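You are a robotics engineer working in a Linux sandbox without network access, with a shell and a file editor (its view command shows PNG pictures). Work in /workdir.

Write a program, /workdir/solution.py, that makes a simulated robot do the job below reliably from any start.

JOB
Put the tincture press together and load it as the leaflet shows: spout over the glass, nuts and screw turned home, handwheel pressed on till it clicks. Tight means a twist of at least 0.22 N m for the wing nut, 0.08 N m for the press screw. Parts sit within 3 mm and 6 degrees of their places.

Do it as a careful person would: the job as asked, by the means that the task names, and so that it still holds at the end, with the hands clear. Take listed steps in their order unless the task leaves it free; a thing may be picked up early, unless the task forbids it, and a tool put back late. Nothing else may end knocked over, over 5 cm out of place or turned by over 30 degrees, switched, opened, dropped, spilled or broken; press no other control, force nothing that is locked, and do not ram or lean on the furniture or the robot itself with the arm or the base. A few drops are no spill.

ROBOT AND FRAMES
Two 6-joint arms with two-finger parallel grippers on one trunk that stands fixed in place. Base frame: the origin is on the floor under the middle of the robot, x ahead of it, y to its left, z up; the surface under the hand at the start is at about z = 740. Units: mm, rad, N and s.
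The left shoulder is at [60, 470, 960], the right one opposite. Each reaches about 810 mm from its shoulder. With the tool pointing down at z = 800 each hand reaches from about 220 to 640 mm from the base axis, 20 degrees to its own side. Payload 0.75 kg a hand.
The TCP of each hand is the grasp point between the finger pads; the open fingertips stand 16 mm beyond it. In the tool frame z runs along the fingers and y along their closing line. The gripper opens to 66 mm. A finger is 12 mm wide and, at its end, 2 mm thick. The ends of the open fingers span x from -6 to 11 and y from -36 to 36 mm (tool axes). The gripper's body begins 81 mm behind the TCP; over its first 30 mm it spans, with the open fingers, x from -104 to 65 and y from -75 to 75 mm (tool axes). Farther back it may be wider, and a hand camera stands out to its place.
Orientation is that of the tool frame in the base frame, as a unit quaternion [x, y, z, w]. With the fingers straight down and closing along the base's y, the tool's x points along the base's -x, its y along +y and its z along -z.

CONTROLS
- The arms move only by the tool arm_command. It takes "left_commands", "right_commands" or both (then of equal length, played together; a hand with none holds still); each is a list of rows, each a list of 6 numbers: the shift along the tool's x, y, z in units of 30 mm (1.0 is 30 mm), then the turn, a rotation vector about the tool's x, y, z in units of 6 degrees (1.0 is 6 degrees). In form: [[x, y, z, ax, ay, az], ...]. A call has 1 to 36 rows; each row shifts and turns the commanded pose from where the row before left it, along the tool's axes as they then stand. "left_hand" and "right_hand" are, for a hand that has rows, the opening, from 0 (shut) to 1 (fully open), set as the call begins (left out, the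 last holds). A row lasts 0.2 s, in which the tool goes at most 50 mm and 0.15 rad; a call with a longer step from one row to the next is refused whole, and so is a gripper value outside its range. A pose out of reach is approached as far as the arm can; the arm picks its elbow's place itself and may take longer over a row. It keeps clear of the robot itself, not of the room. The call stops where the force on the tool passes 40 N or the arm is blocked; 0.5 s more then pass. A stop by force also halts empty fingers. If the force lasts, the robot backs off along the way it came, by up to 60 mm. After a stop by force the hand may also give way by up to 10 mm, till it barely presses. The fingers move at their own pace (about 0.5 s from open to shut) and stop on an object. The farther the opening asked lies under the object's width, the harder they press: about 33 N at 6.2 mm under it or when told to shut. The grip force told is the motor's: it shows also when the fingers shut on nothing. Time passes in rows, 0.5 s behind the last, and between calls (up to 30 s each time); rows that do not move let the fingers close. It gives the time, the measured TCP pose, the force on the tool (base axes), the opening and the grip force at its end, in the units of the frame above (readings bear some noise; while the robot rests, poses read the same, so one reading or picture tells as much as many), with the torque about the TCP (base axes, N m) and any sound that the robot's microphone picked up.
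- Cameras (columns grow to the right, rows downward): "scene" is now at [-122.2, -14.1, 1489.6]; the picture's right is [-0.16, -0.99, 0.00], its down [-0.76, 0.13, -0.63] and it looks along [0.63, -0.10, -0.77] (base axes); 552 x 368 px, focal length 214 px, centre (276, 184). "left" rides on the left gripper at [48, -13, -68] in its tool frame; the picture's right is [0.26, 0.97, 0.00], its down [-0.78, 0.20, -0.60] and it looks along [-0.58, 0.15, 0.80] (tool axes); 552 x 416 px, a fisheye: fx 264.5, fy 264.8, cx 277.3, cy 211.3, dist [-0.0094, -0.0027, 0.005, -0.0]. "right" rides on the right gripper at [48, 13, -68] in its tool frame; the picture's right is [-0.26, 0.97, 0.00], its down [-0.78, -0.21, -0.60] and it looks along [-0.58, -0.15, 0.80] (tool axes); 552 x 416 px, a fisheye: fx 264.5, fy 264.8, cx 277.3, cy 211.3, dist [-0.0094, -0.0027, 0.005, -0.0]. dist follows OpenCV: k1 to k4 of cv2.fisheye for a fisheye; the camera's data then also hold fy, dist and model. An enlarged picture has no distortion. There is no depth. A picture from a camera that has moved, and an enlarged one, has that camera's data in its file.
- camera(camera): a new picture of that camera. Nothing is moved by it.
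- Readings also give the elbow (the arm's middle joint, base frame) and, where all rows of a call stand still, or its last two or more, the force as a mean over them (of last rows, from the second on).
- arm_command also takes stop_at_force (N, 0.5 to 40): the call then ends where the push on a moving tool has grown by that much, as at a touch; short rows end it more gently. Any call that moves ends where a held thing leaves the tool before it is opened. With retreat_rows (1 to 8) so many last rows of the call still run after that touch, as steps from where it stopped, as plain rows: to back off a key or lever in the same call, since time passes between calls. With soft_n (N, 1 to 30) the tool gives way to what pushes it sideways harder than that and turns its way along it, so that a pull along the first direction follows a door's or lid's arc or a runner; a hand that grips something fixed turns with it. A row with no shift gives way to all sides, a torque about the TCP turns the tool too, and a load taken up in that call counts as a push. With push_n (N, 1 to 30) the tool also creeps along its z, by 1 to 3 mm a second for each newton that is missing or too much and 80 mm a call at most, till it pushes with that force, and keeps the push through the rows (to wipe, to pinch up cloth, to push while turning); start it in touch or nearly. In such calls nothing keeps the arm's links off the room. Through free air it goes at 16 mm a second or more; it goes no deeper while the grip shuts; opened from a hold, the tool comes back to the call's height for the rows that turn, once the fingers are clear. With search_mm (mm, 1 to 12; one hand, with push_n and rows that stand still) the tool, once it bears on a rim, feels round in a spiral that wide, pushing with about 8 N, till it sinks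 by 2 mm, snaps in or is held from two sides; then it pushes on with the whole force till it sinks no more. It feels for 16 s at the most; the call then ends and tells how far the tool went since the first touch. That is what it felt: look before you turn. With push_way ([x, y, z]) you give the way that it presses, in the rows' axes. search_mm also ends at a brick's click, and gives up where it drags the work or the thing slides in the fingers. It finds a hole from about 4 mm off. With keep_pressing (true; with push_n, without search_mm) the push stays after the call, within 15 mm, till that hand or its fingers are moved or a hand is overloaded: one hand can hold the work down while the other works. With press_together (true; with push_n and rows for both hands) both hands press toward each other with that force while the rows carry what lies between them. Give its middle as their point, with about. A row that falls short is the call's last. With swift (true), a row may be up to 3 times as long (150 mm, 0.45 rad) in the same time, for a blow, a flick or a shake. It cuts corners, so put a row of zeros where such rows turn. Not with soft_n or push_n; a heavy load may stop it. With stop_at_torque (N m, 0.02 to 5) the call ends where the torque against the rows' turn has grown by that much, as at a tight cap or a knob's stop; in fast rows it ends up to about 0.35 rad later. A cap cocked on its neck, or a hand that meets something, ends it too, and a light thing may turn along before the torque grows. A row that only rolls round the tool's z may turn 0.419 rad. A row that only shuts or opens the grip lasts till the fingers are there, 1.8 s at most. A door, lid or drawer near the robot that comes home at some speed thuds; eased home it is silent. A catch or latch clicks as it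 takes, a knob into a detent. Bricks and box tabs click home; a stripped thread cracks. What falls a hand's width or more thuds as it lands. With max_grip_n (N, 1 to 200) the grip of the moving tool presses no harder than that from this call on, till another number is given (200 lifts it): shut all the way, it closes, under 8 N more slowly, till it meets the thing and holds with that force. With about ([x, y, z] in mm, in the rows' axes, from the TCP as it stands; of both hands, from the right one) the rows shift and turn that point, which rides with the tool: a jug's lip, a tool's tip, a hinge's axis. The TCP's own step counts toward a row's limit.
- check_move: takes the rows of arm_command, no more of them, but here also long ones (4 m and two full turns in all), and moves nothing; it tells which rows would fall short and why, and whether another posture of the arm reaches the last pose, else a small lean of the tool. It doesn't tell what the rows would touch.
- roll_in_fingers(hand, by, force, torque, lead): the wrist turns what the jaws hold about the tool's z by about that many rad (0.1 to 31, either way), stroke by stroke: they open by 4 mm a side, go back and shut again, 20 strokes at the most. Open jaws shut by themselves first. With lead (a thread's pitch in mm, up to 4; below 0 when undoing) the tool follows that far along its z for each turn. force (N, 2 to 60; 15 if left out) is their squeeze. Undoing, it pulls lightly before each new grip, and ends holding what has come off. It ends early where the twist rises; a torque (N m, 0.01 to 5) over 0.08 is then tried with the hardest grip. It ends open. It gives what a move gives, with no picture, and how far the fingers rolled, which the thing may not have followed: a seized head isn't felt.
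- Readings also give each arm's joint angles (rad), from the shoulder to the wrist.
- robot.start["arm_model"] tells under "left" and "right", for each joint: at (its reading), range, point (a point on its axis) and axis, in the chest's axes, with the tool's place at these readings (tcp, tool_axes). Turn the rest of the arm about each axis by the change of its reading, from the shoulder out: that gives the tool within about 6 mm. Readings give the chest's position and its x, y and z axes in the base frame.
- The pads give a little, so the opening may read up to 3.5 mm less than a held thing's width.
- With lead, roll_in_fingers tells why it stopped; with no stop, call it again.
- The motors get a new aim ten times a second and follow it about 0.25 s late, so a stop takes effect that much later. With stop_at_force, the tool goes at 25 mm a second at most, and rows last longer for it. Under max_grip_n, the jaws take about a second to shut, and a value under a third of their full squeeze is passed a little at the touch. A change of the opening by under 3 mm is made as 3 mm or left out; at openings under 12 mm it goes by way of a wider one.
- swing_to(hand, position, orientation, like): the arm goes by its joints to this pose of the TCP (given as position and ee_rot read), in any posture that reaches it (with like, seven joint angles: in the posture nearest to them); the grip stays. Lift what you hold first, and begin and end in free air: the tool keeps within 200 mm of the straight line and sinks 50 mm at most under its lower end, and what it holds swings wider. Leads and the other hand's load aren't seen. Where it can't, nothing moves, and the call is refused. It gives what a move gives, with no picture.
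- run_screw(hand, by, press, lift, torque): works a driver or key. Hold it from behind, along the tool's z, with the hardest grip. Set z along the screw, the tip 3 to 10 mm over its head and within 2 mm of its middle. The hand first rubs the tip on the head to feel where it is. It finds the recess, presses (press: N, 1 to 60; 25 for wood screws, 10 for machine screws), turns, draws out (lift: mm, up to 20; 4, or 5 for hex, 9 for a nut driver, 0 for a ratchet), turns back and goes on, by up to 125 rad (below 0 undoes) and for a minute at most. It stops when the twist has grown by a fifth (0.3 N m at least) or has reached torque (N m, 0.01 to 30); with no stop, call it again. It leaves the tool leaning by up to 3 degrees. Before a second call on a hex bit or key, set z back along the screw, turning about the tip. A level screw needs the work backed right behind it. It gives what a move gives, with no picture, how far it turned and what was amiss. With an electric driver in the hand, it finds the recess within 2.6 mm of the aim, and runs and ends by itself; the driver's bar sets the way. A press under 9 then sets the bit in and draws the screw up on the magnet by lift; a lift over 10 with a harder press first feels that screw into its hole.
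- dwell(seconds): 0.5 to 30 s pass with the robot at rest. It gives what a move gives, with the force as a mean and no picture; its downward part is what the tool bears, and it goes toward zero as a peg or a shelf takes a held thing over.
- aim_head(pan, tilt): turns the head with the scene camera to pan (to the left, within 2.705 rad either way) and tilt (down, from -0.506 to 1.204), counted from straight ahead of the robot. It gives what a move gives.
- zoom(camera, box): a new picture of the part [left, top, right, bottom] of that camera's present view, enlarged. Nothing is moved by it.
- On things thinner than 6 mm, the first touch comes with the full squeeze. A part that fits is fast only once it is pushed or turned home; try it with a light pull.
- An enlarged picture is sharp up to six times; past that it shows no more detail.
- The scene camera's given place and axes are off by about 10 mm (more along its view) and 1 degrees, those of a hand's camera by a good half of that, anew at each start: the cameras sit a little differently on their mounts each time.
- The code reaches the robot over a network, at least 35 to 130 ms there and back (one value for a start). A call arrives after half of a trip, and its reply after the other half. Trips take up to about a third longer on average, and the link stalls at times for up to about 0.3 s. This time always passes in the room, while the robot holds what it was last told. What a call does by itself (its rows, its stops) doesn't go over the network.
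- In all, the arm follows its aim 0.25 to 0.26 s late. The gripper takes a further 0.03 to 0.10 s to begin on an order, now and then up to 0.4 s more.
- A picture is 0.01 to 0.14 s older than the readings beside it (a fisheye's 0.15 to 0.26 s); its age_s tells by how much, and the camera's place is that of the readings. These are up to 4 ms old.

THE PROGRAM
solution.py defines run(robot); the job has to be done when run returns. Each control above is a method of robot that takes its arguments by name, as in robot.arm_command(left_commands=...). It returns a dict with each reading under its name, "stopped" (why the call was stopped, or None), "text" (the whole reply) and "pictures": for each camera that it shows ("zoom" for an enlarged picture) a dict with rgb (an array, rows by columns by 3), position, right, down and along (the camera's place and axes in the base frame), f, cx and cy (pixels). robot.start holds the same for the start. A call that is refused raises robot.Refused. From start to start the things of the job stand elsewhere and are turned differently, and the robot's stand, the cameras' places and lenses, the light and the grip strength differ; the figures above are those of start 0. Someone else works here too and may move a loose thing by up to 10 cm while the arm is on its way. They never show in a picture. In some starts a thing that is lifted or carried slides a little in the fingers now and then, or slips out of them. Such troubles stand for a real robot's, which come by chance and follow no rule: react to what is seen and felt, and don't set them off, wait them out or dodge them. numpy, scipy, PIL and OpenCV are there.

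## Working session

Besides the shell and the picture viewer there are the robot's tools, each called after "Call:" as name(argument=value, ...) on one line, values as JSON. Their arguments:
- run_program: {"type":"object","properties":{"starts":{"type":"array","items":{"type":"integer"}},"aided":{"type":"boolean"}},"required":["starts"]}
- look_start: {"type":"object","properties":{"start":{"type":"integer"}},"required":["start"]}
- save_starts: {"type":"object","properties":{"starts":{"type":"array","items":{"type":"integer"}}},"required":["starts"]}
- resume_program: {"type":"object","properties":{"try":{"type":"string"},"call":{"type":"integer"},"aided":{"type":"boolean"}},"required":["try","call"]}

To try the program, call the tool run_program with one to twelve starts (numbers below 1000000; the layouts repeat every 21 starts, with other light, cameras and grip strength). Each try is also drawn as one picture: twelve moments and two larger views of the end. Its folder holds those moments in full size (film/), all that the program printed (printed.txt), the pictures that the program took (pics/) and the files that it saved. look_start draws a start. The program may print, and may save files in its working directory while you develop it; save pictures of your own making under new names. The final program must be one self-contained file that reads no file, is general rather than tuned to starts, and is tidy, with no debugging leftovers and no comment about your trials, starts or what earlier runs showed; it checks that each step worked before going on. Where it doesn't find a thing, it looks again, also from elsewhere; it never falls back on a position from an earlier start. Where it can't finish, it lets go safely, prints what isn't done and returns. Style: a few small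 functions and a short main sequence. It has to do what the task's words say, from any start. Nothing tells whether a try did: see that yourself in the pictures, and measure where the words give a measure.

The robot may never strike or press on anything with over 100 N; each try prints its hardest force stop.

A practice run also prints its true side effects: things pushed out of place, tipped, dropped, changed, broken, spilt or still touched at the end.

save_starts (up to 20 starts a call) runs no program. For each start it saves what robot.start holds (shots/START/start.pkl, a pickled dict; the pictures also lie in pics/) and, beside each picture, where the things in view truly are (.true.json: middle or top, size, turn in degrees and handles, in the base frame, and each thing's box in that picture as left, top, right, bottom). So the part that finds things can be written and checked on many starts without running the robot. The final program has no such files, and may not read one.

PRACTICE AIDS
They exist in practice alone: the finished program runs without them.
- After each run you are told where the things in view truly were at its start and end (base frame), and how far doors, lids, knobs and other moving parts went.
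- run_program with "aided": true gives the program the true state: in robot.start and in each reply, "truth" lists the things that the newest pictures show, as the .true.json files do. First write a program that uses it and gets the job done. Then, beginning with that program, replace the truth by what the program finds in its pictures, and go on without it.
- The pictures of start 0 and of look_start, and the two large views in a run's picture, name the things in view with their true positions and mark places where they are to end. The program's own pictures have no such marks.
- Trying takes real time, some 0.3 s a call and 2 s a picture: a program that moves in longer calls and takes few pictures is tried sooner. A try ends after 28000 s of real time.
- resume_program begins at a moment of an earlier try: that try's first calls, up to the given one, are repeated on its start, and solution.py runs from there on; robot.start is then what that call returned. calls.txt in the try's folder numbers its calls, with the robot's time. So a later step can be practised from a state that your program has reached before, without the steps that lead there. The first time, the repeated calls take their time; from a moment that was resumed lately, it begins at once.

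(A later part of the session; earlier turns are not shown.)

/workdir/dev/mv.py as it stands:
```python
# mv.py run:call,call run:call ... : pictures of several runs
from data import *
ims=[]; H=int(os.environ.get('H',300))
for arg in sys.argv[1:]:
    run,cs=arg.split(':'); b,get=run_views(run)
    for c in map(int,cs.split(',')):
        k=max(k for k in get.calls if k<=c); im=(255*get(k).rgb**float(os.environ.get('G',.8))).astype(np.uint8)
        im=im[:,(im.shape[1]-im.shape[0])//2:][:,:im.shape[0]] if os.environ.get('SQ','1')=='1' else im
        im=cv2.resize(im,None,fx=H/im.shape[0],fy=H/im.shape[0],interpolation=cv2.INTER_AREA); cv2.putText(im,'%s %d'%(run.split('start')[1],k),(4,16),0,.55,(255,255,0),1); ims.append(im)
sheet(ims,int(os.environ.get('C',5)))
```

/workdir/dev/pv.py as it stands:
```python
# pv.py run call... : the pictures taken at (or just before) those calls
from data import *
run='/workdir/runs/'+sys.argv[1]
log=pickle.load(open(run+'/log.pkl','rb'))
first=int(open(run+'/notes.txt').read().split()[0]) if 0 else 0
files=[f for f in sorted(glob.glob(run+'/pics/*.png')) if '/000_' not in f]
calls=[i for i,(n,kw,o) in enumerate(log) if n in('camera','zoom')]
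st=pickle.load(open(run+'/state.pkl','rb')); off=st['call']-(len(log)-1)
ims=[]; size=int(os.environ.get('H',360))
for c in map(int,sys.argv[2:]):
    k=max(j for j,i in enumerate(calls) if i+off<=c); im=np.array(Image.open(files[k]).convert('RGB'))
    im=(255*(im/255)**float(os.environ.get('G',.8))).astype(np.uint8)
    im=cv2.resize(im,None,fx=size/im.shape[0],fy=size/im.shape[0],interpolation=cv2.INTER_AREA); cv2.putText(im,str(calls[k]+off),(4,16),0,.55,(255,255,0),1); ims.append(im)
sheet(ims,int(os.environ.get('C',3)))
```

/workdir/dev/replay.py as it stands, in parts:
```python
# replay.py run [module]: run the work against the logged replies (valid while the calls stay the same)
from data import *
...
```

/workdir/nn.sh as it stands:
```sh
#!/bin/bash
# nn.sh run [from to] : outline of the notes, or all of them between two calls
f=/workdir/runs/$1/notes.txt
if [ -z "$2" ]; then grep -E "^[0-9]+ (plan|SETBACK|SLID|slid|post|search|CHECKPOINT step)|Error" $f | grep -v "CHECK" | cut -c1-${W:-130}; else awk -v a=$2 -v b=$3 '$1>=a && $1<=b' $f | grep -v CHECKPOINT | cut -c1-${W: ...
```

View /workdir/pics/a.png

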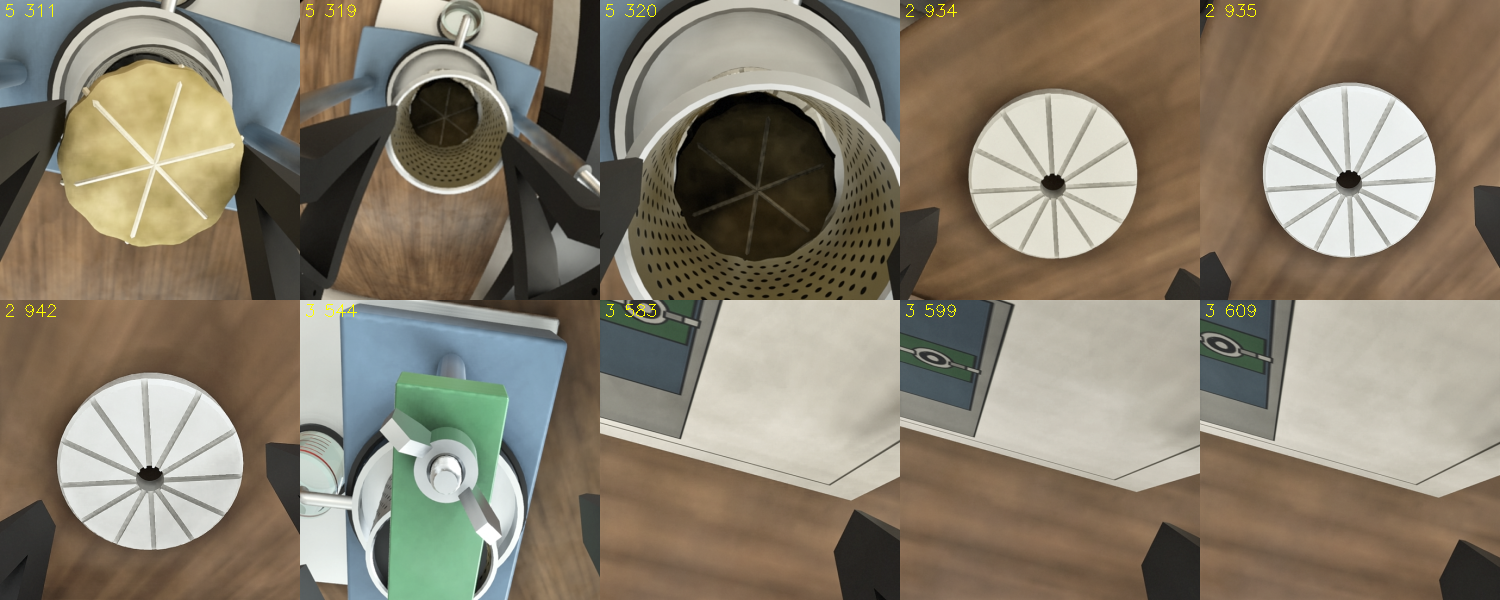

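```bash
cd /workdir/dev; python3 - <<'EOF'
import re
for f in ('data.py','pv.py','replay.py'):
    s=open(f).read(); s=re.sub(r"sorted\(glob\.glob\((\w+)\+'/pics/\*\.png'\)\)",r"sorted(glob.glob(\1+'/pics/*.png'),key=lambda f:int(os.path.basename(f).split('_')[0]))",s); open(f,'w').write(s)
EOF
cd ..; ./nn.sh 033_start2 860 918 | grep -v more | cut -c1-120; ./nn.sh 033_start3 470 537 | grep -v more| cut -c1-120;  cd dev; python3 mv.py 033_start2:935,942 033_start4:500,507,514,491 033_start13:499,537 033_start3:268,280
```

```text
861 turn 7 [ 0.3 -0.4 -1.4] roll 1.995 aim 1.999 [4.1 2.8 6.2] tq 0.09 gap 38.8 t 2007.2 
864 turn 8 [ 0.9 -0.3  1.7] roll 2.004 aim 1.999 [ 1.5 -0.8  6.4] tq 0.14 gap 38.8 t 2019.8 
867 turn 9 [ 0.3 -0.5 -0.8] roll 1.998 aim 1.999 [3.2 1.9 8.2] tq 0.10 gap 38.8 t 2032.5 
870 turn 10 [ 0.7 -0.6 -0.5] roll 2.002 aim 1.999 [3.1 1.6 8.1] tq 0.12 gap 38.8 t 2045.1 
875 turn 11 [-0.1 -0.  -1.4] roll 1.991 aim 1.995 [2.3 1.4 5.8] tq 0.18 gap 38.8 t 2062.9 
878 turn 12 [ 0.3 -0.1 -0.8] roll -0.901 aim -0.910 [-1.6 -1.9 -0.9] tq -0.33 gap 38.8 t 2071.1 stopped in row 4 (right 
910 turn 13 [ 0.5  0.8 -1.4] roll -2.824 aim -2.833 [0.5 1.4 0.4] tq -0.05 gap 15.0 t 2118.2 stopped in row 4 (right han
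471 turn 4 [1.  0.2 3.6] roll 1.997 aim 1.992 [1.5 0.1 7. ] tq 0.10 gap 38.7 t 1122.3 
474 turn 5 [0.6 0.8 1.9] roll 2.004 aim 1.992 [-0.5 -5.4  2.2] tq 0.10 gap 38.7 t 1134.6 
477 turn 6 [0.4 1.3 3. ] roll 2.004 aim 1.992 [1.9 1.8 7.3] tq 0.09 gap 38.7 t 1147.5 
480 turn 7 [-0.4  2.   1. ] roll 2.004 aim 1.992 [ 0.1 -2.7  1.6] tq 0.13 gap 38.7 t 1159.6 
484 turn 8 [-0.   1.  -0.1] roll 2.002 aim 1.986 [ 1.5 -0.1  3.3] tq 0.11 gap 38.7 t 1175.5 
488 turn 9 [ 0.6  0.9 -1.2] roll 1.997 aim 1.979 [-0.5 -2.8  0.8] tq 0.11 gap 38.7 t 1191.0 
491 turn 10 [-0.1  1.7 -0.6] roll 2.000 aim 1.979 [2.7 2.6 6.1] tq 0.13 gap 38.7 t 1202.8 
494 turn 11 [-0.7  1.4 -1.2] roll 2.000 aim 1.979 [3.4 5.8 6.7] tq 0.12 gap 38.7 t 1215.0 
499 turn 12 [-0.3  1.4 -1.6] roll 0.653 aim 0.626 [1.8 5.4 2.9] tq -0.34 gap 38.7 t 1230.7 stopped in row 17 (right hand
531 turn 13 [-0.9  7.5  1.1] roll -0.527 aim -0.554 [1.5 5.8 2.2] tq -0.18 gap 14.8 t 1278.3 stopped in row 10 (right ha
```

View /workdir/pics/a.png

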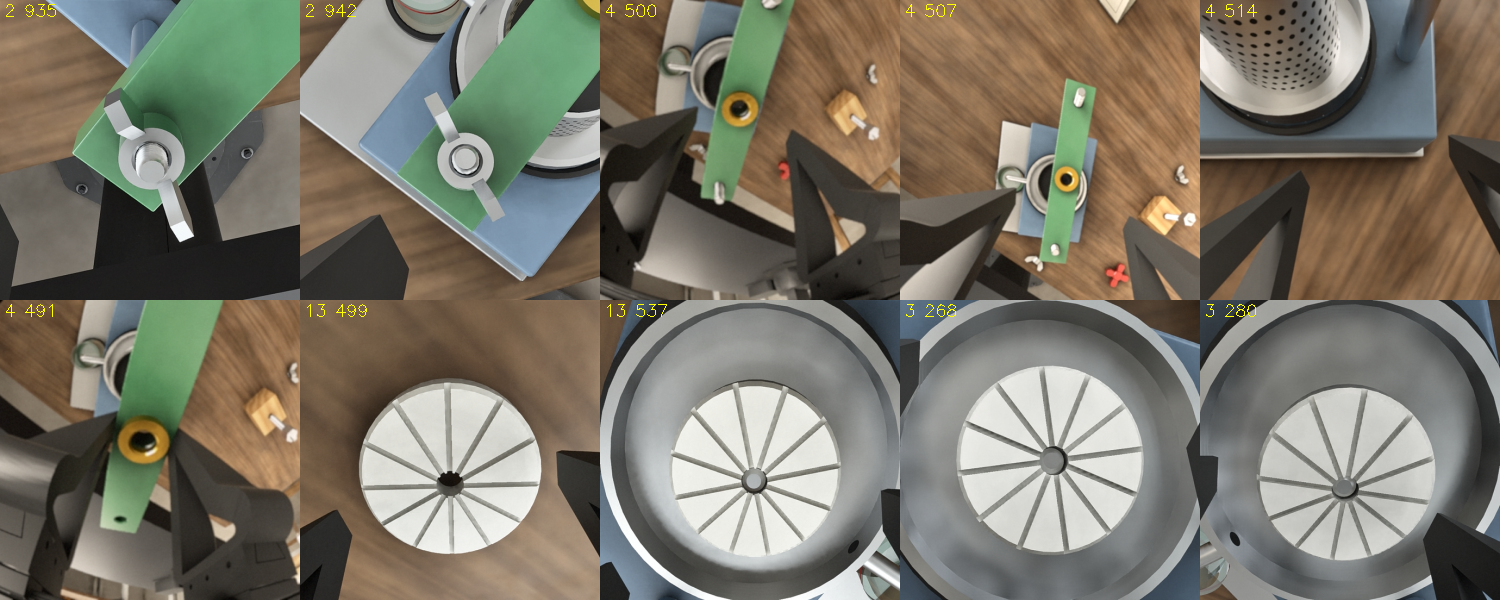

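```bash
cd /workdir && ls && wc -l src/* && cat build.sh && cat src/1_geometry.py src/2_arm.py
```

```text
build.sh
dev
mont.py
nn.sh
pics
runs
shots
solution.py
src
start0
   80 src/1_geometry.py
  177 src/2_arm.py
   24 src/3_camera.py
  243 src/4_shapes.py
  150 src/5_vision.py
   87 src/6_room.py
   96 src/7_finding.py
  237 src/8_bench.py
  215 src/9_handling.py
   74 src/9r_clearing.py
  135 src/9s_base.py
   76 src/9t_threads.py
   68 src/9z_main.py
 1662 total
#!/bin/bash
# build.sh [dev files...] : joins the modules (and any development tail) into solution.py
cd /workdir; cat src/*.py > solution.py
if [ $# -gt 0 ]; then cat dev/harness.py >> solution.py; for f in "$@"; do cat dev/$f >> solution.py; done; fi
python3 -c "import solution" && wc -l solution.py
"""Assemble and load the tincture press with two camera-guided arms.

Lengths are in mm and angles in rad. Poses are 4 x 4 matrices, or stacks of them.
"""
from dataclasses import dataclass, field
from functools import lru_cache

import cv2
import numpy as np
from numpy.linalg import inv, norm
from scipy.ndimage import gaussian_filter1d
from scipy.optimize import least_squares
from scipy.spatial import ConvexHull
from scipy.spatial.transform import Rotation

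TABLE = 740.0
PI = np.pi
RANDOM = np.random.default_rng(0)


class Setback(Exception):
    """A step did not work; it may after another look."""


# ---------------------------------------------------------------- geometry

def pose(x=0, y=0, z=0, yaw=0, pitch=0, roll=0):
    """A shift followed by turns about z, y and x. Arrays give a stack of poses."""
    v = np.stack(np.broadcast_arrays(x, y, z, yaw, pitch, roll), -1).astype(float)
    T = np.zeros(v.shape[:-1] + (4, 4))
    turns = Rotation.from_euler("ZYX", v.reshape(-1, 6)[:, 3:]).as_matrix()
    T[..., :3, :3] = turns.reshape(v.shape[:-1] + (3, 3))
    T[..., :3, 3], T[..., 3, 3] = v[..., :3], 1
    return T


def twist(v):
    """The pose of a shift and a rotation vector."""
    v = np.asarray(v, float)
    T = np.zeros(v.shape[:-1] + (4, 4))
    T[..., :3, :3] = Rotation.from_rotvec(v[..., 3:]).as_matrix()
    T[..., :3, 3], T[..., 3, 3] = v[..., :3], 1
    return T


def untwist(T):
    return np.concatenate([T[..., :3, 3], Rotation.from_matrix(T[..., :3, :3]).as_rotvec()], -1)


def place(T, points):
    """Points of shape (n, 3), taken through one pose or a stack of them."""
    return points @ np.swapaxes(T[..., :3, :3], -1, -2) + T[..., None, :3, 3]


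def unit(v):
    return v / norm(v)


def mesh(*axes):
    """Every combination of the values, as one flat array for each axis."""
    return [a.ravel() for a in np.meshgrid(*axes, indexing="ij")]


def around(n):
    return np.arange(n) * 2 * PI / n


def heading(T):
    return np.arctan2(T[..., 1, 0], T[..., 0, 0])


def lean(T):
    return np.arccos(np.clip(T[..., 2, 2], -1, 1))


def apart(A, B):
    """How far two poses differ: their height counts half and their turn at a lever of 40 mm."""
    return norm(np.r_[(A - B)[:3, 3] * [1, 1, 0.5], untwist(inv(A) @ B)[3:] * 40])


# ---------------------------------------------------------------- arms

UPPER_ARM, CROOK, FOREARM, HAND, FINGERTIP, WIDEST = 305.86, 0.196, 300.0, 199.75, 16.0, 66.0
LOWEST_JOINTS = np.array([-2.2, -1.5, 0.5, -1.4, 0.4, -2.95])
HIGHEST_JOINTS = np.array([2.2, 1.21, 2.95, 1.4, 2.12, 2.95])


class Arm:
    """One arm with its camera. Joints and poses are true ones: the readings plus the calibration."""

    def __init__(self, robot, name):
        self.robot, self.name, self.side = robot, name, 1 if name == "right" else -1
        self.shoulder = np.array([60, -470 * self.side, 960.0])
        self.offsets, self.mount_error = np.zeros(6), np.zeros(6)
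        self.sag, self.heard_snap, self.stalls = np.zeros(6), False, 0
        self.take(robot.start)
        self.restart()
        self.lens = Lens(robot.start["pictures"][name])
        self.mount = inv(self.forward(self.read)) @ self.lens.given

    def take(self, reply):
        self.read = np.array(reply[self.name + "_joint angles"])[[0, 1, 3, 4, 5, 6]]
        self.gap = reply[self.name + "_finger_gap"]
        self.force = np.array(reply[self.name + "_force"])
        self.torque = -np.array(reply[self.name + "_torque"]) @ self.forward(self.read)[:3, 2]
        self.heard_snap |= "snap" in reply["text"]
        self.reply = reply

    @property
    def joints(self):
        return self.read + self.offsets

    @property
    def tool(self):
        return self.forward(self.joints)

    @property
    def camera(self):
        """The camera's pose in the tool's frame."""
        return twist(self.mount_error) @ self.mount

    def elbow(self, q):
        return (pose(*self.shoulder, self.side * q[..., 0], q[..., 1] + CROOK)
                @ pose(z=UPPER_ARM, pitch=q[..., 2] - CROOK))

    def forward(self, q):
        return (self.elbow(q) @ pose(z=FOREARM, yaw=self.side * q[..., 3], pitch=q[..., 4])
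                @ pose(z=HAND, yaw=self.side * q[..., 5]))

    def inverse(self, T):
        wrist = T[..., :3, 3] - HAND * T[..., :3, 2] - self.shoulder
        far, waist = norm(wrist, axis=-1), np.arctan2(wrist[..., 1], wrist[..., 0])
        bend = np.arccos(np.clip((far**2 - UPPER_ARM**2 - FOREARM**2) / (2 * UPPER_ARM * FOREARM), -1, 0.962))
        upper = np.arccos(wrist[..., 2] / far) - np.arctan2(FOREARM * np.sin(bend), UPPER_ARM + FOREARM * np.cos(bend))
        M = np.swapaxes(pose(yaw=waist, pitch=upper + bend), -1, -2) @ T
        return np.stack([self.side * waist, upper - CROOK, bend + CROOK,
                         self.side * np.arctan2(M[..., 1, 2], M[..., 0, 2]), lean(M),
                         self.side * np.arctan2(M[..., 2, 1], -M[..., 2, 0])], -1)

    def allows(self, q, spare=0.0):
        read = q - self.offsets
        return np.all((read > LOWEST_JOINTS + spare) & (read < HIGHEST_JOINTS - spare), -1)

    def lag(self, q, way):
        """How far the readings rest from the aim after the joints came along the given way (+1 or -1)."""
        play = np.array([5.5, 4 + 11 * np.sin(max(q[1] + CROOK, 0)), 9, 4, 4, 4]) / 1000
        return self.sag + [0, 0.003 + play[1], 0.012, 0, 0, 0] - play * way

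    def restart(self):
        """Go on from where the arm is, after a move that ended on its own terms."""
        self.plan, self.way = self.read, np.zeros(6)
        self.aim = self.read - self.lag(self.read, 0)

    @property
    def planned(self):
        return self.forward(self.plan + self.offsets)

    def rows(self, path, step=15, turn=0.13):
        """Rows of [shift, turn] that lead gently through the joint angles and take up the joints' play."""
        path, aims = np.vstack([self.plan, path - self.offsets]), [self.aim]
        for here, there in zip(path, path[1:]):
            self.way = np.where(abs(there - here) > 4e-4, np.sign(there - here), self.way)
            aims += [here - self.lag(here, self.way), there - self.lag(there, self.way)]
        aims = resample(np.array(aims), np.arange(len(aims)), np.linspace(0, len(aims) - 1, 8 * len(aims) - 7))
        moves = steps(self.forward(aims))
        cost = np.r_[0, np.cumsum(np.maximum(norm(moves[:, :3], axis=1) / step, norm(moves[:, 3:], axis=1) / turn))]
        ramp = np.arange(int(cost[-1] * 1.05) + 3)
        pace = np.minimum(np.minimum(ramp + 1, ramp[::-1] + 0.5), 2)
        aims = resample(aims, cost, np.r_[0, np.cumsum(pace)] / pace.sum() * cost[-1])
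        self.plan, self.aim = path[-1], aims[-1]
        poses = self.forward(aims)
        poses[:, :3, 3] = poses[:, :3, 3].round(1)      # as the controller rounds each row
        return np.vstack([steps(poses), np.zeros(6)])

    def roll(self, angle, pace=0.4):
        """Rows that turn the last joint alone; clockwise, looking along the fingers, is positive."""
        count = int(abs(angle) / pace) + 1
        self.plan, self.aim = (q + [0, 0, 0, 0, 0, self.side * angle] for q in (self.plan, self.aim))
        return np.vstack([np.tile([0, 0, 0, 0, 0, angle / count], (count, 1)), np.zeros(6)])

    def send(self, rows, opening=None, **options):
        """Play the rows; whether they ran to their end."""
        scaled = (rows / np.repeat([30, np.radians(6)], 3)).tolist()
        if opening is not None:
            options[self.name + "_hand"] = float(np.clip(opening / WIDEST, 0, 1))
        for first in range(0, len(scaled), 36):
            self.take(self.robot.arm_command(**{self.name + "_commands": scaled[first:first + 36]}, **options))
            if self.reply["stopped"] or "push_n" in options:
                self.restart()
                return not self.reply["stopped"]
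        return True

    def fly(self, rows, learn, **options):
        """Play rows in free air and learn from where the soft joints come to rest."""
        if not self.send(rows, **options):
            raise Setback(f"the {self.name} arm was stopped: {self.reply['stopped']}")
        self.sag += learn * np.clip(self.read - self.plan, -0.025, 0.025)

    def glide(self, goal, step=15, **options):
        """Go along a straight line, into touch if need be."""
        here = self.planned
        move = untwist(inv(here) @ goal)
        count = int(max(norm(move[:3]) / 15, norm(move[3:]) / 0.15)) + 1
        path = self.inverse(here @ twist(np.outer(np.arange(1, count + 1) / count, move)))
        return self.send(self.rows(self.within_limits(path, self.plan), step), **options)

    def within_limits(self, path, first):
        path = np.unwrap(np.vstack([first, path]), axis=0)[1:]
        return np.clip(path, LOWEST_JOINTS + self.offsets, HIGHEST_JOINTS + self.offsets)

    def settle(self, goal, within=1.0):
        """Come down to a pose in free air, each joint from one side, until the readings agree with it."""
        end, above = self.inverse(np.array([goal, pose(z=7) @ goal]))
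        if not self.allows(end, -0.02) or abs(end - self.joints).max() > 1:
            raise Setback(f"the {self.name} arm is at the end of its reach")
        run_up = np.where(above > end, 1, -1) * np.clip(abs(above - end), 0.004, 0.06)
        for learn in (0.8, 0.5, 0.3, 0):
            self.fly(np.vstack([self.rows(end + run_up), self.rows(end)]), 0)
            if apart(self.tool, goal) < within:
                break
            self.sag += learn * np.clip(self.read - self.plan, -0.025, 0.025)

    def push(self, force, **options):
        """Press straight down with a force in N."""
        self.send(np.zeros((5, 6)), push_n=force, push_way=(-self.tool[2, :3]).tolist(), **options)

    def grip(self, opening, force=200):
        return self.send(np.zeros((3, 6)), opening, max_grip_n=force)

    def clear(self, lens, X, gap):
        """Which points of the camera's frame are in a picture and not behind a finger."""
        seen = lens.shows(lens.project(X)) & (X[:, 2] > 0.55 * norm(X, axis=1))
        for side, finger in zip((-1, 1), FINGERS):
            to_finger = pose(y=-side * gap / 2) @ self.camera
            seen &= ~finger.hides(place(to_finger, X), to_finger[:3, 3], 1.0)
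        return seen

    def look(self, shape=None, T=None):
        """A picture from the hand's camera, enlarged on a shape at T if that is small enough."""
        X = place(inv(self.tool @ self.camera) @ T, shape.cloud) if shape else np.zeros((0, 3))
        pixels = self.lens.project(X[self.clear(self.lens, X, self.gap)])
        half = max(np.ptp(pixels, axis=0).max() / 2 + 28, 50) if len(pixels) else np.inf
        if half > 150:
            return View(self, self.robot.camera(camera=self.name)["pictures"][self.name])
        middle = np.clip((pixels.min(0) + pixels.max(0)) / 2, half, self.lens.size - half)
        box = np.r_[middle - half, middle + half].tolist()
        return View(self, self.robot.zoom(camera=self.name, box=box)["pictures"]["zoom"])


def steps(poses):
    return untwist(inv(poses[:-1]) @ poses[1:])


def resample(path, marks, wanted):
    return np.stack([np.interp(wanted, marks, column) for column in path.T], -1)
```

```bash
cd /workdir && cat src/3_camera.py src/4_shapes.py src/5_vision.py
```

```text
# ---------------------------------------------------------------- cameras

class Lens:
    """The projection of one picture, fisheye or not, and the camera's pose as the robot gives it."""

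    def __init__(self, picture):
        self.focal = np.array([picture["f"], picture.get("fy", picture["f"])])
        self.centre = np.array([picture["cx"], picture["cy"]]) - 0.5
        self.size = np.array(picture["rgb"].shape[1::-1])
        self.bulge = picture["dist"] if picture.get("model") == "fisheye" else None
        axes = Rotation.from_matrix(np.transpose([picture[k] for k in ("right", "down", "along")]))
        self.given = twist(np.r_[picture["position"], axes.as_rotvec()])

    def project(self, X):
        if self.bulge is None:
            return self.centre + self.focal * X[..., :2] / np.maximum(X[..., 2:], 1e-3)
        off = np.hypot(X[..., :1], X[..., 1:2]) + 1e-9
        angle = np.minimum(np.arctan2(off, X[..., 2:]), 1.6)
        return self.centre + self.focal * X[..., :2] * angle * np.polyval([*self.bulge[::-1], 1], angle**2) / off

    def shows(self, pixels, margin=3):
        return np.all((pixels >= margin) & (pixels < self.size - 1 - margin), -1)


# ---------------------------------------------------------------- shapes

def circle(r, z, x=0, y=0, n=48):
    return np.c_[x + r * np.cos(around(n)), y + r * np.sin(around(n)), np.full(n, z)]


def rectangle(x0, x1, y0, y1, z):
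    return np.array([(x0, y0, z), (x1, y0, z), (x1, y1, z), (x0, y1, z)], float)


def prism(outline, other_z):
    return np.vstack([outline, outline * [1, 1, 0] + [0, 0, other_z]])


def cylinder(r, z0, z1, x=0, y=0):
    return prism(circle(r, z0, x, y, 20), z1)


def upright(r, z0, z1):
    return r, (0, 0, z0), (0, 0, z1)


def edge(corners, closed=True, far_side=False):
    """Rows of point, direction and a flag for edges that only show where they face away from the eye."""
    corners = np.array(corners, float)
    corners = np.vstack([corners, corners[:1]]) if closed else corners
    marks = np.r_[0, np.cumsum(norm(np.diff(corners, axis=0), axis=1))]
    count = int(2.6 * np.sqrt(marks[-1])) + 1
    wanted = (np.arange(count) + 0.5) / count * marks[-1]
    points = resample(corners, marks, wanted)
    along = resample(corners, marks, wanted + 0.01) - points
    return np.c_[points, along / norm(along, axis=1)[:, None], np.full(count, far_side)]


class Solid:
    """A convex body, with a convex hollow if it has one."""

    def __init__(self, corners, hollow=None):
        self.corners, self.hollow = np.array(corners, float), None if hollow is None else Solid(hollow)
        self.faces = np.unique(ConvexHull(self.corners).equations.round(4), axis=0)

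    def span(self, points, eye, grow):
        """The stretch of each line from a point (0) to the eye (1) that lies inside."""
        room = grow - self.faces[:, 3] - points @ self.faces[:, :3].T
        rate = (eye - points) @ self.faces[:, :3].T + 1e-9
        return (np.where(rate < 0, room / rate, 0).max(1).clip(0, None),
                np.where(rate > 0, room / rate, 1).min(1).clip(None, 1))

    def hides(self, points, eye, grow=-0.4):
        enter, leave = self.span(points, eye, grow)
        if self.hollow is None:
            return enter < leave
        first, last = self.hollow.span(points, eye, -grow)
        return (enter < leave) & ((first > enter) | (last < leave))


def tube(outer, inner, z0, z1, y=0):
    return Solid(cylinder(outer, z0, z1, 0, y), cylinder(inner + 0.2, z0 - 1, z1 + 1, 0, y))


@dataclass(eq=False)
class Grasp:
    tool: np.ndarray    # the tool's pose in the part's frame
    width: float
    opening: float
    firm: bool = True   # fit to mount the part with, not just to shift it on the table


def grasps(y, z, yaws, floor, width, opening, tilts=(0, 0.2, 0.4, 0.6, 0.8), firm=True, frame=np.eye(4)):
    """Grasps at a point y from the axis, turned round the axis and tilted, with the fingertips above a floor."""
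    yaw, tilt = mesh(yaws, np.unique(np.r_[tilts, np.negative(tilts)]))
    depth = np.minimum((z - floor - 6 * abs(np.sin(tilt))) / np.cos(tilt), 12)
    tools = frame @ pose(z=z, yaw=yaw) @ pose(y=y, pitch=PI + tilt) @ pose(x=-3.5, z=depth - FINGERTIP)
    return [Grasp(tool, width, opening, firm) for tool in tools]


@dataclass(eq=False)
class Shape:
    """What a part looks like and how it is held. Its origin is the middle of its underside."""
    name: str
    colour: str
    face: float                                     # the height over the table at which that colour shows
    solids: list
    edges: list
    rounds: list = field(default_factory=list)      # the radius and the two ends of each cylinder
    grasps: list = field(default_factory=list)
    turns: int = 0                                  # its symmetry about z; 0 for a round part
    spin: float = 0                                 # how far it may have turned about z unnoticed
    rests: tuple = (np.eye(4),)                     # the poses that it can lie in
    leans: tuple = ()                               # those from which it falls upright when let go
    squeeze: float = 200
    support: float = 0.55                           # the share of its edges that a good picture shows

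    def __post_init__(self):
        self.edges = np.vstack(self.edges)
        self.corners = np.vstack([solid.corners for solid in self.solids])
        self.cloud = np.vstack([self.corners, self.edges[:, :3]])
        self.height = self.corners[:, 2].max()
        self.radius = norm(self.corners[:, :2], axis=1).max()

    def middle(self, T):
        """The upright frame at the middle of the shape at T."""
        return pose(*place(T, np.array([[0, 0, self.height / 2]]))[0], heading(T))

    def yaws(self, step):
        """The turns about z that look different."""
        return np.arange(0, 2 * PI / self.turns - 1e-6, step) if self.turns else np.zeros(1)

    def outline(self, eye):
        """The points and directions of the edges that an eye in the shape's frame sees."""
        rows = [self.edges]
        for r, *ends in self.rounds:
            axis = unit(np.subtract(*ends))
            side = np.cross(axis, eye - ends[0])
            share = min(r / norm(side), 1)
            for sign in (-1, 1):
                rows.append(edge(ends + r * (sign * np.sqrt(1 - share**2) * unit(side)
                                             + share * unit(np.cross(side, axis))), False))
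        rows = np.vstack(rows)
        faces_eye = np.sum((eye - rows[:, :3]) * np.cross(rows[:, 3:6], [0, 0, 1]), 1) > 0
        rows = rows[~(faces_eye & (rows[:, 6] > 0))]
        rows = rows[~self.hides(rows[:, :3], eye)]
        return rows[:, :3], rows[:, 3:6]

    def hides(self, points, eye, grow=-0.4):
        return np.any([solid.hides(points, eye, grow) for solid in self.solids], 0) & (self.colour != "clear")


def rim_edges(outer, inner, z0, z1, y):
    return [edge(circle(outer, z0, 0, y)), edge(circle(outer, z1, 0, y), far_side=True),
            edge(circle(inner, z0, 0, y)), edge(circle(inner, z1, 0, y)[::-1], far_side=True)]


AXIS_Y, GLASS_Y, POSTS = 26.8, -57.6, (-75, 75)
BLOCK = rectangle(-93.8, 93.8, -30, 83.4, 53.9)
WING = np.array([(8.5, 0, 2.1), (12, 0, 4.2), (20, 0, 12), (20, 0, 21), (14, 0, 22), (7, 0, 11)])
WINGS = [WING * [side, 1, 1] for side in (-1, 1)]
LYING, TIPPED = (pose(z=8.5 * np.cos(dip), roll=PI / 2 + dip) @ pose(z=-11) for dip in (0, 0.55))
SPOKE = np.array([(11, -6, 19), (23, -8, 19), (29, -4.5, 19), (29, 4.5, 19), (23, 8, 19), (11, 6, 19)], float)
SPOKES = place(pose(yaw=around(4)), SPOKE)
HEXAGON = place(pose(yaw=PI / 6), circle(12.7, 102, n=6))
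ANY_WAY = around(24)

BASE = Shape(
    "base", "blue", 54, turns=1, support=0.45,
    solids=[Solid(prism(BLOCK, 6)), Solid(prism(rectangle(-100, 100, -86, 86, 6), 0))]
    + [Solid(cylinder(r, 55, top, x, AXIS_Y)) for x in POSTS for r, top in ((7, 175), (4, 209))]
    + [tube(55.3, 50.5, 55, 59, y=AXIS_Y), tube(25.5, 21.7, 7, 10.5, y=GLASS_Y)],
    edges=[edge(BLOCK), edge(BLOCK * [1, 1, 0] + [0, 0, 8.5]), edge(rectangle(-100, 100, -86, 86, 6))]
    + [edge([corner, corner * [1, 1, 0] + [0, 0, 8]], False) for corner in BLOCK]
    + rim_edges(55.3, 50.5, 55.5, 59.3, AXIS_Y) + rim_edges(25.5, 21.8, 7.4, 10.8, GLASS_Y)
    + [edge(circle(r, z, x, AXIS_Y)) for x in POSTS for r, z in ((7, 55), (7, 175), (3, 209))],
    rounds=[(r, (x, AXIS_Y, z0), (x, AXIS_Y, z1)) for x in POSTS for r, z0, z1 in ((7, 55, 175), (4, 175, 207))],
    grasps=[grasp for x in POSTS for grasp in grasps(0, 135, ANY_WAY, 60, 14, 60, (0.5, 0.65, 0.8), frame=pose(x, AXIS_Y))])
GLASS = Shape(
    "glass", "clear", 26,
    solids=[Solid(cylinder(21, 0, 44))],
    edges=[edge(circle(r, z)) for r, z in ((21, 44), (17.7, 44), (21, 0.5))]
    + [edge(circle(21, z)[::-1], far_side=True) for z in (38.4, 40.6)], rounds=[upright(21, 2, 42)],
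    grasps=grasps(0, 33, ANY_WAY, 23, 42, 62))
PAN = Shape(
    "pan", "bright", 10, turns=1, spin=0.08,
    solids=[Solid(cylinder(50, 0, 3)), tube(50, 46.2, 3, 18), Solid(cylinder(3.7, 3, 13)),
            Solid(place(pose(0, -50, 8.8, roll=PI / 2), cylinder(2.7, 0, 36)))],
    edges=[edge(circle(50, 18)), edge(circle(46.2, 18)), edge(circle(2.6, 13)),
           edge(place(pose(0, -45.9, 8.8, roll=PI / 2), circle(2.5, 0)))],
    rounds=[(2.7, (0, -52, 8.8), (0, -79, 8.8))],
    grasps=grasps(48, 13, ANY_WAY[np.cos(ANY_WAY) > -0.85], 6.5, 4, 24)
    + grasps(-48, 13, ANY_WAY[np.cos(ANY_WAY) < 0.85], 6.5, 4, 24))
DISC = Shape(
    "disc", "bright", 10,
    solids=[tube(29, 4.2, 0, 10)],
    edges=[edge(circle(29, 8.8)), edge(circle(29, 0)), edge(circle(4.4, 10))],
    grasps=grasps(0, 7, ANY_WAY, 2, 58, 66))
SLEEVE = Shape(
    "sleeve", "bright", 65,
    solids=[tube(33, 29.5, 0, 65)],
    edges=[edge(circle(33, 65)), edge(circle(29.5, 63.8))], rounds=[upright(33, 2, 63)],
    grasps=grasps(31.3, 57, ANY_WAY, 45, 3.5, 24) + grasps(-31.3, 57, ANY_WAY, 45, 3.5, 24))
BUNDLE = Shape(
    "bundle", "herb", 36, squeeze=5, support=0.45,
    solids=[Solid(cylinder(26, 0, 40))],
    edges=[edge(circle(24.5, 40))], rounds=[upright(26.5, 8, 32)],
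    grasps=grasps(0, 32, ANY_WAY, 24, 53, 66))
PLATE = Shape(
    "plate", "dark", 10,
    solids=[Solid(cylinder(29, 0, 7.7)), Solid(cylinder(12, 7, 34))],
    edges=[edge(circle(29, 7.7)), edge(circle(29, 0.3)), edge(circle(12, 34)), edge(circle(9, 34))],
    rounds=[upright(12, 8, 33)],
    grasps=grasps(0, 27, ANY_WAY, 17, 24, 46))
BAR = Shape(
    "crossbar", "green", 16, turns=2, spin=0.05,
    solids=[Solid(prism(rectangle(-92, 92, -15, 15, 16), 0)), Solid(cylinder(12, 16, 22))],
    edges=[edge(rectangle(-92, 92, -15, 15, 16)), edge(rectangle(-92, 92, -15, 15, 0)),
           edge(circle(12, 22)), edge(circle(7.3, 22)), edge(circle(12, 16))]
    + [edge(circle(r, z, x)) for x in POSTS for r, z in ((5.5, 16), (4.5, 15))],
    grasps=grasps(0, 10, around(2), 3, 30, 54) + grasps(0, 20, ANY_WAY, 17, 24, 44, (0.4, 0.55, 0.7), False))
FRAME = Shape(
    "base with crossbar", "blue", 54, support=0.45, rounds=BASE.rounds,
    solids=BASE.solids + [Solid(solid.corners + [0, AXIS_Y, 175]) for solid in BAR.solids],
    edges=[BASE.edges[abs(BASE.edges[:, 2] - 57.5) > 2.2], BAR.edges + [0, AXIS_Y, 175, 0, 0, 0, 0]])
NUT = Shape(
    "wing nut", "bright", 9, turns=2, spin=0.18, support=0.45, rests=(np.eye(4), LYING, TIPPED),
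    leans=tuple(pose(z=8.5 * abs(np.sin(roll)), roll=roll) for roll in (-0.42, -0.2, 0.2, 0.42)),
    solids=[Solid(cylinder(8.5, 0, 11))] + [Solid(np.vstack([w + [0, 1.75, 0], w - [0, 1.75, 0]])) for w in WINGS],
    edges=[edge(circle(r, z)) for r in (8.5, 5.1) for z in (0, 11.1)]
    + [edge(w[k:k + 2] + [0, y, 0], False) for w in WINGS for y in (-1.75, 1.75) for k in range(5)],
    rounds=[upright(8.45, 0, 11)],
    grasps=grasps(0, 16, around(2) + PI / 2, 7, 40, 56, (0, 0.2, 0.4, 0.6))
    + grasps(0, 8.5, around(2) + PI / 2, 0, 40, 58, (0.25, 0.5, 0.7, 0.85), False, inv(LYING) @ pose(y=-5.5))
    + grasps(0, 8.5, around(2) + PI / 2, -1, 40, 58, (0, 0.4, 0.75, 0.85), False, inv(TIPPED) @ pose(y=-4.5))
    + grasps(0, 8.5, around(2), 2, 13, 36, (0, 0.3, 0.55, 0.8), False, inv(LYING) @ pose(y=5.5)))
SCREW = Shape(
    "press screw", "bright", 110, turns=2, spin=0.2,
    solids=[Solid(prism(HEXAGON, 86)), Solid(prism(rectangle(-4, 4, -4, 4, 110), 102)),
            Solid(cylinder(5.8, 42, 86)), Solid(cylinder(4.5, 0, 42))],
    edges=[edge(HEXAGON), edge(HEXAGON - [0, 0, 16]), edge(rectangle(-4, 4, -4, 4, 109)),
           edge(rectangle(-4, 4, -4, 4, 102))]
    + [edge([corner, corner - [0, 0, 16]], False) for corner in HEXAGON],
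    rounds=[upright(5.8, 43, 85), upright(4.5, 2, 41)],
    grasps=grasps(0, 96, around(6) + PI / 2, 87, 22, 44))
WHEEL = Shape(
    "handwheel", "red", 18, turns=4, spin=0.12,
    solids=[Solid(cylinder(11, 0, 20))] + [Solid(prism(spoke, 9)) for spoke in SPOKES],
    edges=[edge(circle(10, 20)), edge(circle(11, 0))]
    + [edge(spoke - [0, 0, 1], False, True) for spoke in SPOKES] + [edge(spoke - [0, 0, 10], False) for spoke in SPOKES],
    grasps=grasps(0, 14, around(4), 7, 58, 66))
HOLDER = Shape(
    "holder", "pine", 40, turns=4, spin=0.08,
    solids=[Solid(prism(rectangle(-30, 30, -30, 30, 40), 0))],
    edges=[edge(rectangle(-30, 30, -30, 30, 40)), edge(rectangle(-30, 30, -30, 30, 0))]
    + [edge([corner, corner - [0, 0, 40]], False) for corner in rectangle(-30, 30, -30, 30, 40)])

FINGER = np.array([(x, y, z) for z, xs, ys in ((15.7, (-0.7, 9.5), (0, 1.5)), (-41, (-22, 26), (4, 22)),
                                               (-48, (-26, 30), (4, 28)), (-71, (-20, 24), (5, 29)))
                   for x in xs for y in ys], float)
FINGERS = [Solid(FINGER * [1, side, 1]) for side in (-1, 1)]
FINGER_LINE = np.array([(-12.7, 2.7, -18.3), (-0.7, 0, 15.7), (9.5, 0, 15.4), (9.5, 1.2, 15.4), (19.1, 12, -23.3)])
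OPEN_FINGERS = Shape(
    "fingers", "dark", 0, solids=[Solid(cylinder(1, 0, 1))],
    edges=[edge((FINGER_LINE[k:k + 2] + [0, WIDEST / 2, 0]) * [1, side, 1], False) for k in (0, 1, 3) for side in (-1, 1)])


# ---------------------------------------------------------------- seeing

class View(Lens):
    """One picture from a hand camera."""

    def __init__(self, arm, picture):
        super().__init__(picture)
        self.arm, self.read, self.gap = arm, arm.read, arm.gap
        self.in_tool = inv(arm.forward(self.read)) @ self.given
        self.pixels = picture["rgb"]

    @property
    def rgb(self):
        return np.float32(self.pixels) / 255

    def pose_for(self, offsets, mount_error):
        return self.arm.forward(self.read + offsets) @ twist(mount_error) @ self.in_tool

    @property
    def pose(self):
        return self.pose_for(self.arm.offsets, self.arm.mount_error)

    @property
    def tool(self):
        return self.pose @ inv(self.arm.camera)

    def outline(self, shape, T, others=()):
        """Visible edge points of a shape at T, in its own frame, with their pixels and normals."""
        to_camera = inv(self.pose) @ T
        eye = inv(to_camera)[:3, 3]
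        points, along = shape.outline(eye)
        seen = self.arm.clear(self, place(to_camera, points), self.gap) | (shape is OPEN_FINGERS)
        for other, at in others:
            to_other = inv(at) @ T
            seen &= ~other.hides(place(to_other, points), place(to_other, eye[None])[0], 0.2)
        points, along = points[seen], along[seen]
        pixels = self.project(place(to_camera, points))
        run = self.project(place(to_camera, points + 0.1 * along)) - pixels
        return points, pixels, run[:, ::-1] * [1, -1] / (norm(run, axis=1)[:, None] + 1e-9)

    def scale(self, T):
        return self.focal[0] / norm(T[:3, 3] - self.pose[:3, 3])

    @lru_cache(3)
    def smooth(self, size):
        return cv2.GaussianBlur(np.sqrt(self.rgb + 0.01), (0, 0), 0.7 * size)

    @lru_cache(1)
    def edge_strengths(self):
        """For eight directions, how strong an edge lies at each pixel."""
        dx, dy = (cv2.Scharr(self.smooth(1), cv2.CV_32F, *d) / 32 for d in ((1, 0), (0, 1)))
        xx, xy, yy = (np.einsum("ijk,ijk->ij", a, b) for a, b in ((dx, dx), (dx, dy), (dy, dy)))
        strength = 255 * np.clip(np.sqrt(xx + yy) * 20 - 0.2, 0, 1)
        return [np.uint8(strength * ((c * c * xx + 2 * c * s * xy + s * s * yy) / (xx + yy + 1e-9)) ** 4)
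                for c, s in np.float32(circle(1, 0, n=16)[:8, :2])]

    @lru_cache(6)
    def edge_maps(self, spread):
        """The same within `spread` pixels."""
        near = (cv2.dilate(strength, np.ones((spread | 1, spread | 1))) for strength in self.edge_strengths())
        return np.array([np.pad(cv2.GaussianBlur(image, (0, 0), spread / 2)[1:-1, 1:-1], 1) for image in near])

    def edge_merit(self, shape, T, moves, blur, others):
        """For each of the poses T @ moves, how much of the shape's outline the picture shows."""
        points, _, normals = (a[::2] for a in self.outline(shape, T, others))
        maps = self.edge_maps(2 ** int(np.log2(np.clip(blur * self.scale(T), 1, 32)) + 0.5))
        pixels = self.project(place(inv(self.pose) @ T @ moves, points))
        u, v = np.moveaxis(np.clip(pixels + 0.5, 0, self.size - 1).astype(int), -1, 0)
        direction = np.round(np.arctan2(normals[:, 1], normals[:, 0]) * 8 / PI).astype(int) % 8
        return maps[direction, v, u].sum(1, dtype=float)

    def nearest_edges(self, pixels, normals, window):
        """The distance along each normal to the likeliest edge within the window, and whether there is one."""
        size = 2 ** int(np.log2(max(window / 3, 1)))
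        offs = np.arange(-window - size, window + size + 0.01, size / 2)
        across = normals[:, None, ::-1] * [1, -1]
        line = pixels[:, None] + offs[:, None] * normals[:, None]
        colours = sum(sample(self.smooth(size), line + k * size * across) for k in (-1.5, 0, 1.5)) / 3
        slope = norm(gaussian_filter1d(colours, 1.0, axis=1, order=1, mode="nearest"), axis=2) * 1.15
        before, peak, after = slope[:, :-2], slope[:, 1:-1], slope[:, 2:]
        merit = ((peak >= before) & (peak > after)) * np.minimum(peak, 0.06) * np.exp(-1.4 * (offs[1:-1] / window) ** 2)
        best = np.arange(len(pixels)), merit.argmax(1)
        shift = (before[best] - after[best]) / (before[best] - 2 * peak[best] + after[best] - 1e-9)
        return offs[1:-1][best[1]] + size / 4 * np.clip(shift, -1, 1), (merit[best] > 0) & (peak[best] > 0.011)


def sample(image, pixels):
    return cv2.remap(image, pixels.astype(np.float32), None, cv2.INTER_LINEAR, borderMode=cv2.BORDER_REPLICATE)


def search(view, shape, T, modes, others):
    """The mix of the modes (rows of small moves) that best lays the shape on the picture's edges."""
    trials = np.vstack([np.zeros(len(modes)), RANDOM.normal(size=(4000, len(modes)))])
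    for blur in np.geomspace(max(abs(modes[:3, :3]).max() / 2.5, 1), 0.6, 7):
        moves = twist(trials @ modes)
        merit = view.edge_merit(shape, T @ moves[0], inv(moves[0]) @ moves, blur, others)
        best = trials[np.argsort(-merit * np.exp(-0.005 * np.sum(trials**2, 1)))[:30]]
        scatter = RANDOM.multivariate_normal(np.zeros(len(modes)), 0.3 * np.cov(best.T), 1200)
        trials = np.vstack([best, np.tile(best, (40, 1)) + scatter])
    return best[0]


def fit(view, shape, T, doubt, others=(), axes=None, windows=(2, 1.5, 1, 0.6, 0.6)):
    """The pose of a shape that is expected within `doubt` of T, along and about the axes of a frame.

    Gives the pose and the share of the visible edges that were found there.
    """
    axes = inv(T) @ (shape.middle(T) if axes is None else axes)
    modes = np.vstack([untwist(axes @ twist(1e-3 * np.diag(doubt)) @ inv(axes)) / 1e-3, [0, 0, 0, 0, 0, shape.spin]])
    mix, support = search(view, shape, T, modes, others), 0.0
    for window in windows:
        points, pixels, normals = view.outline(shape, T @ twist(mix @ modes), others)
        if len(points) < 8:
            return T, 0.0
        reach = max(window * view.scale(T), 2)
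        offs, found = view.nearest_edges(pixels, normals, reach)
        moved = view.project(place(inv(view.pose) @ T @ twist((mix + 1e-3 * np.eye(len(mix))) @ modes), points))
        rates = np.sum((moved - pixels) * normals, -1) / 1e-3
        weights = found / (1 + (offs / (0.4 * reach)) ** 2) ** 2 / (0.7 * reach) ** 2
        mix = mix + np.linalg.solve(np.eye(len(mix)) + rates * weights @ rates.T, rates @ (weights * offs) - mix)
        support = np.sum(found & (abs(offs) < 0.5 * reach)) / max(len(points), 25)
    return T @ twist(mix @ modes), support


def calibrate(arms, sightings, bases):
    """Find the joint offsets, camera mounts and base poses that explain where the cameras saw the base.

    A sighting is a view, the base's pose in its camera's frame and that pose's number in `bases`.
    """
    def misses(x):
        frames = pose(x[24::3], x[25::3], TABLE, x[26::3]) @ pose(0, AXIS_Y, 100)
        out = []
        for arm, values in zip(arms, x[:24].reshape(2, 12)):
            out.append(values / np.repeat([0.015, 0.04, 6, 0.006], 3))
            out.append((twist(values[6:]) @ arm.mount @ arm.fingers_seen)[:3, 3] / 0.3)
            own = [(v.read, v.in_tool @ seen @ pose(0, AXIS_Y, 100), n) for v, seen, n in sightings if v.arm is arm]
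            if own:
                read, seen, number = map(np.array, zip(*own))
                found = arm.forward(read + values[:6]) @ twist(values[6:]) @ seen
                out.append((untwist(inv(frames[number]) @ found) / np.repeat([0.7, 0.0025], 3)).ravel())
        return np.concatenate(out)

    start = np.concatenate([np.r_[arm.offsets, arm.mount_error] for arm in arms]
                           + [(*T[:2, 3], heading(T)) for T in bases])
    x = least_squares(misses, start, loss="soft_l1", f_scale=2, x_scale="jac", ftol=1e-5).x
    for arm, values in zip(arms, x[:24].reshape(2, 12)):
        arm.offsets, arm.mount_error = values[:6], values[6:]
    bases[:] = pose(x[24::3], x[25::3], TABLE, x[26::3])
```

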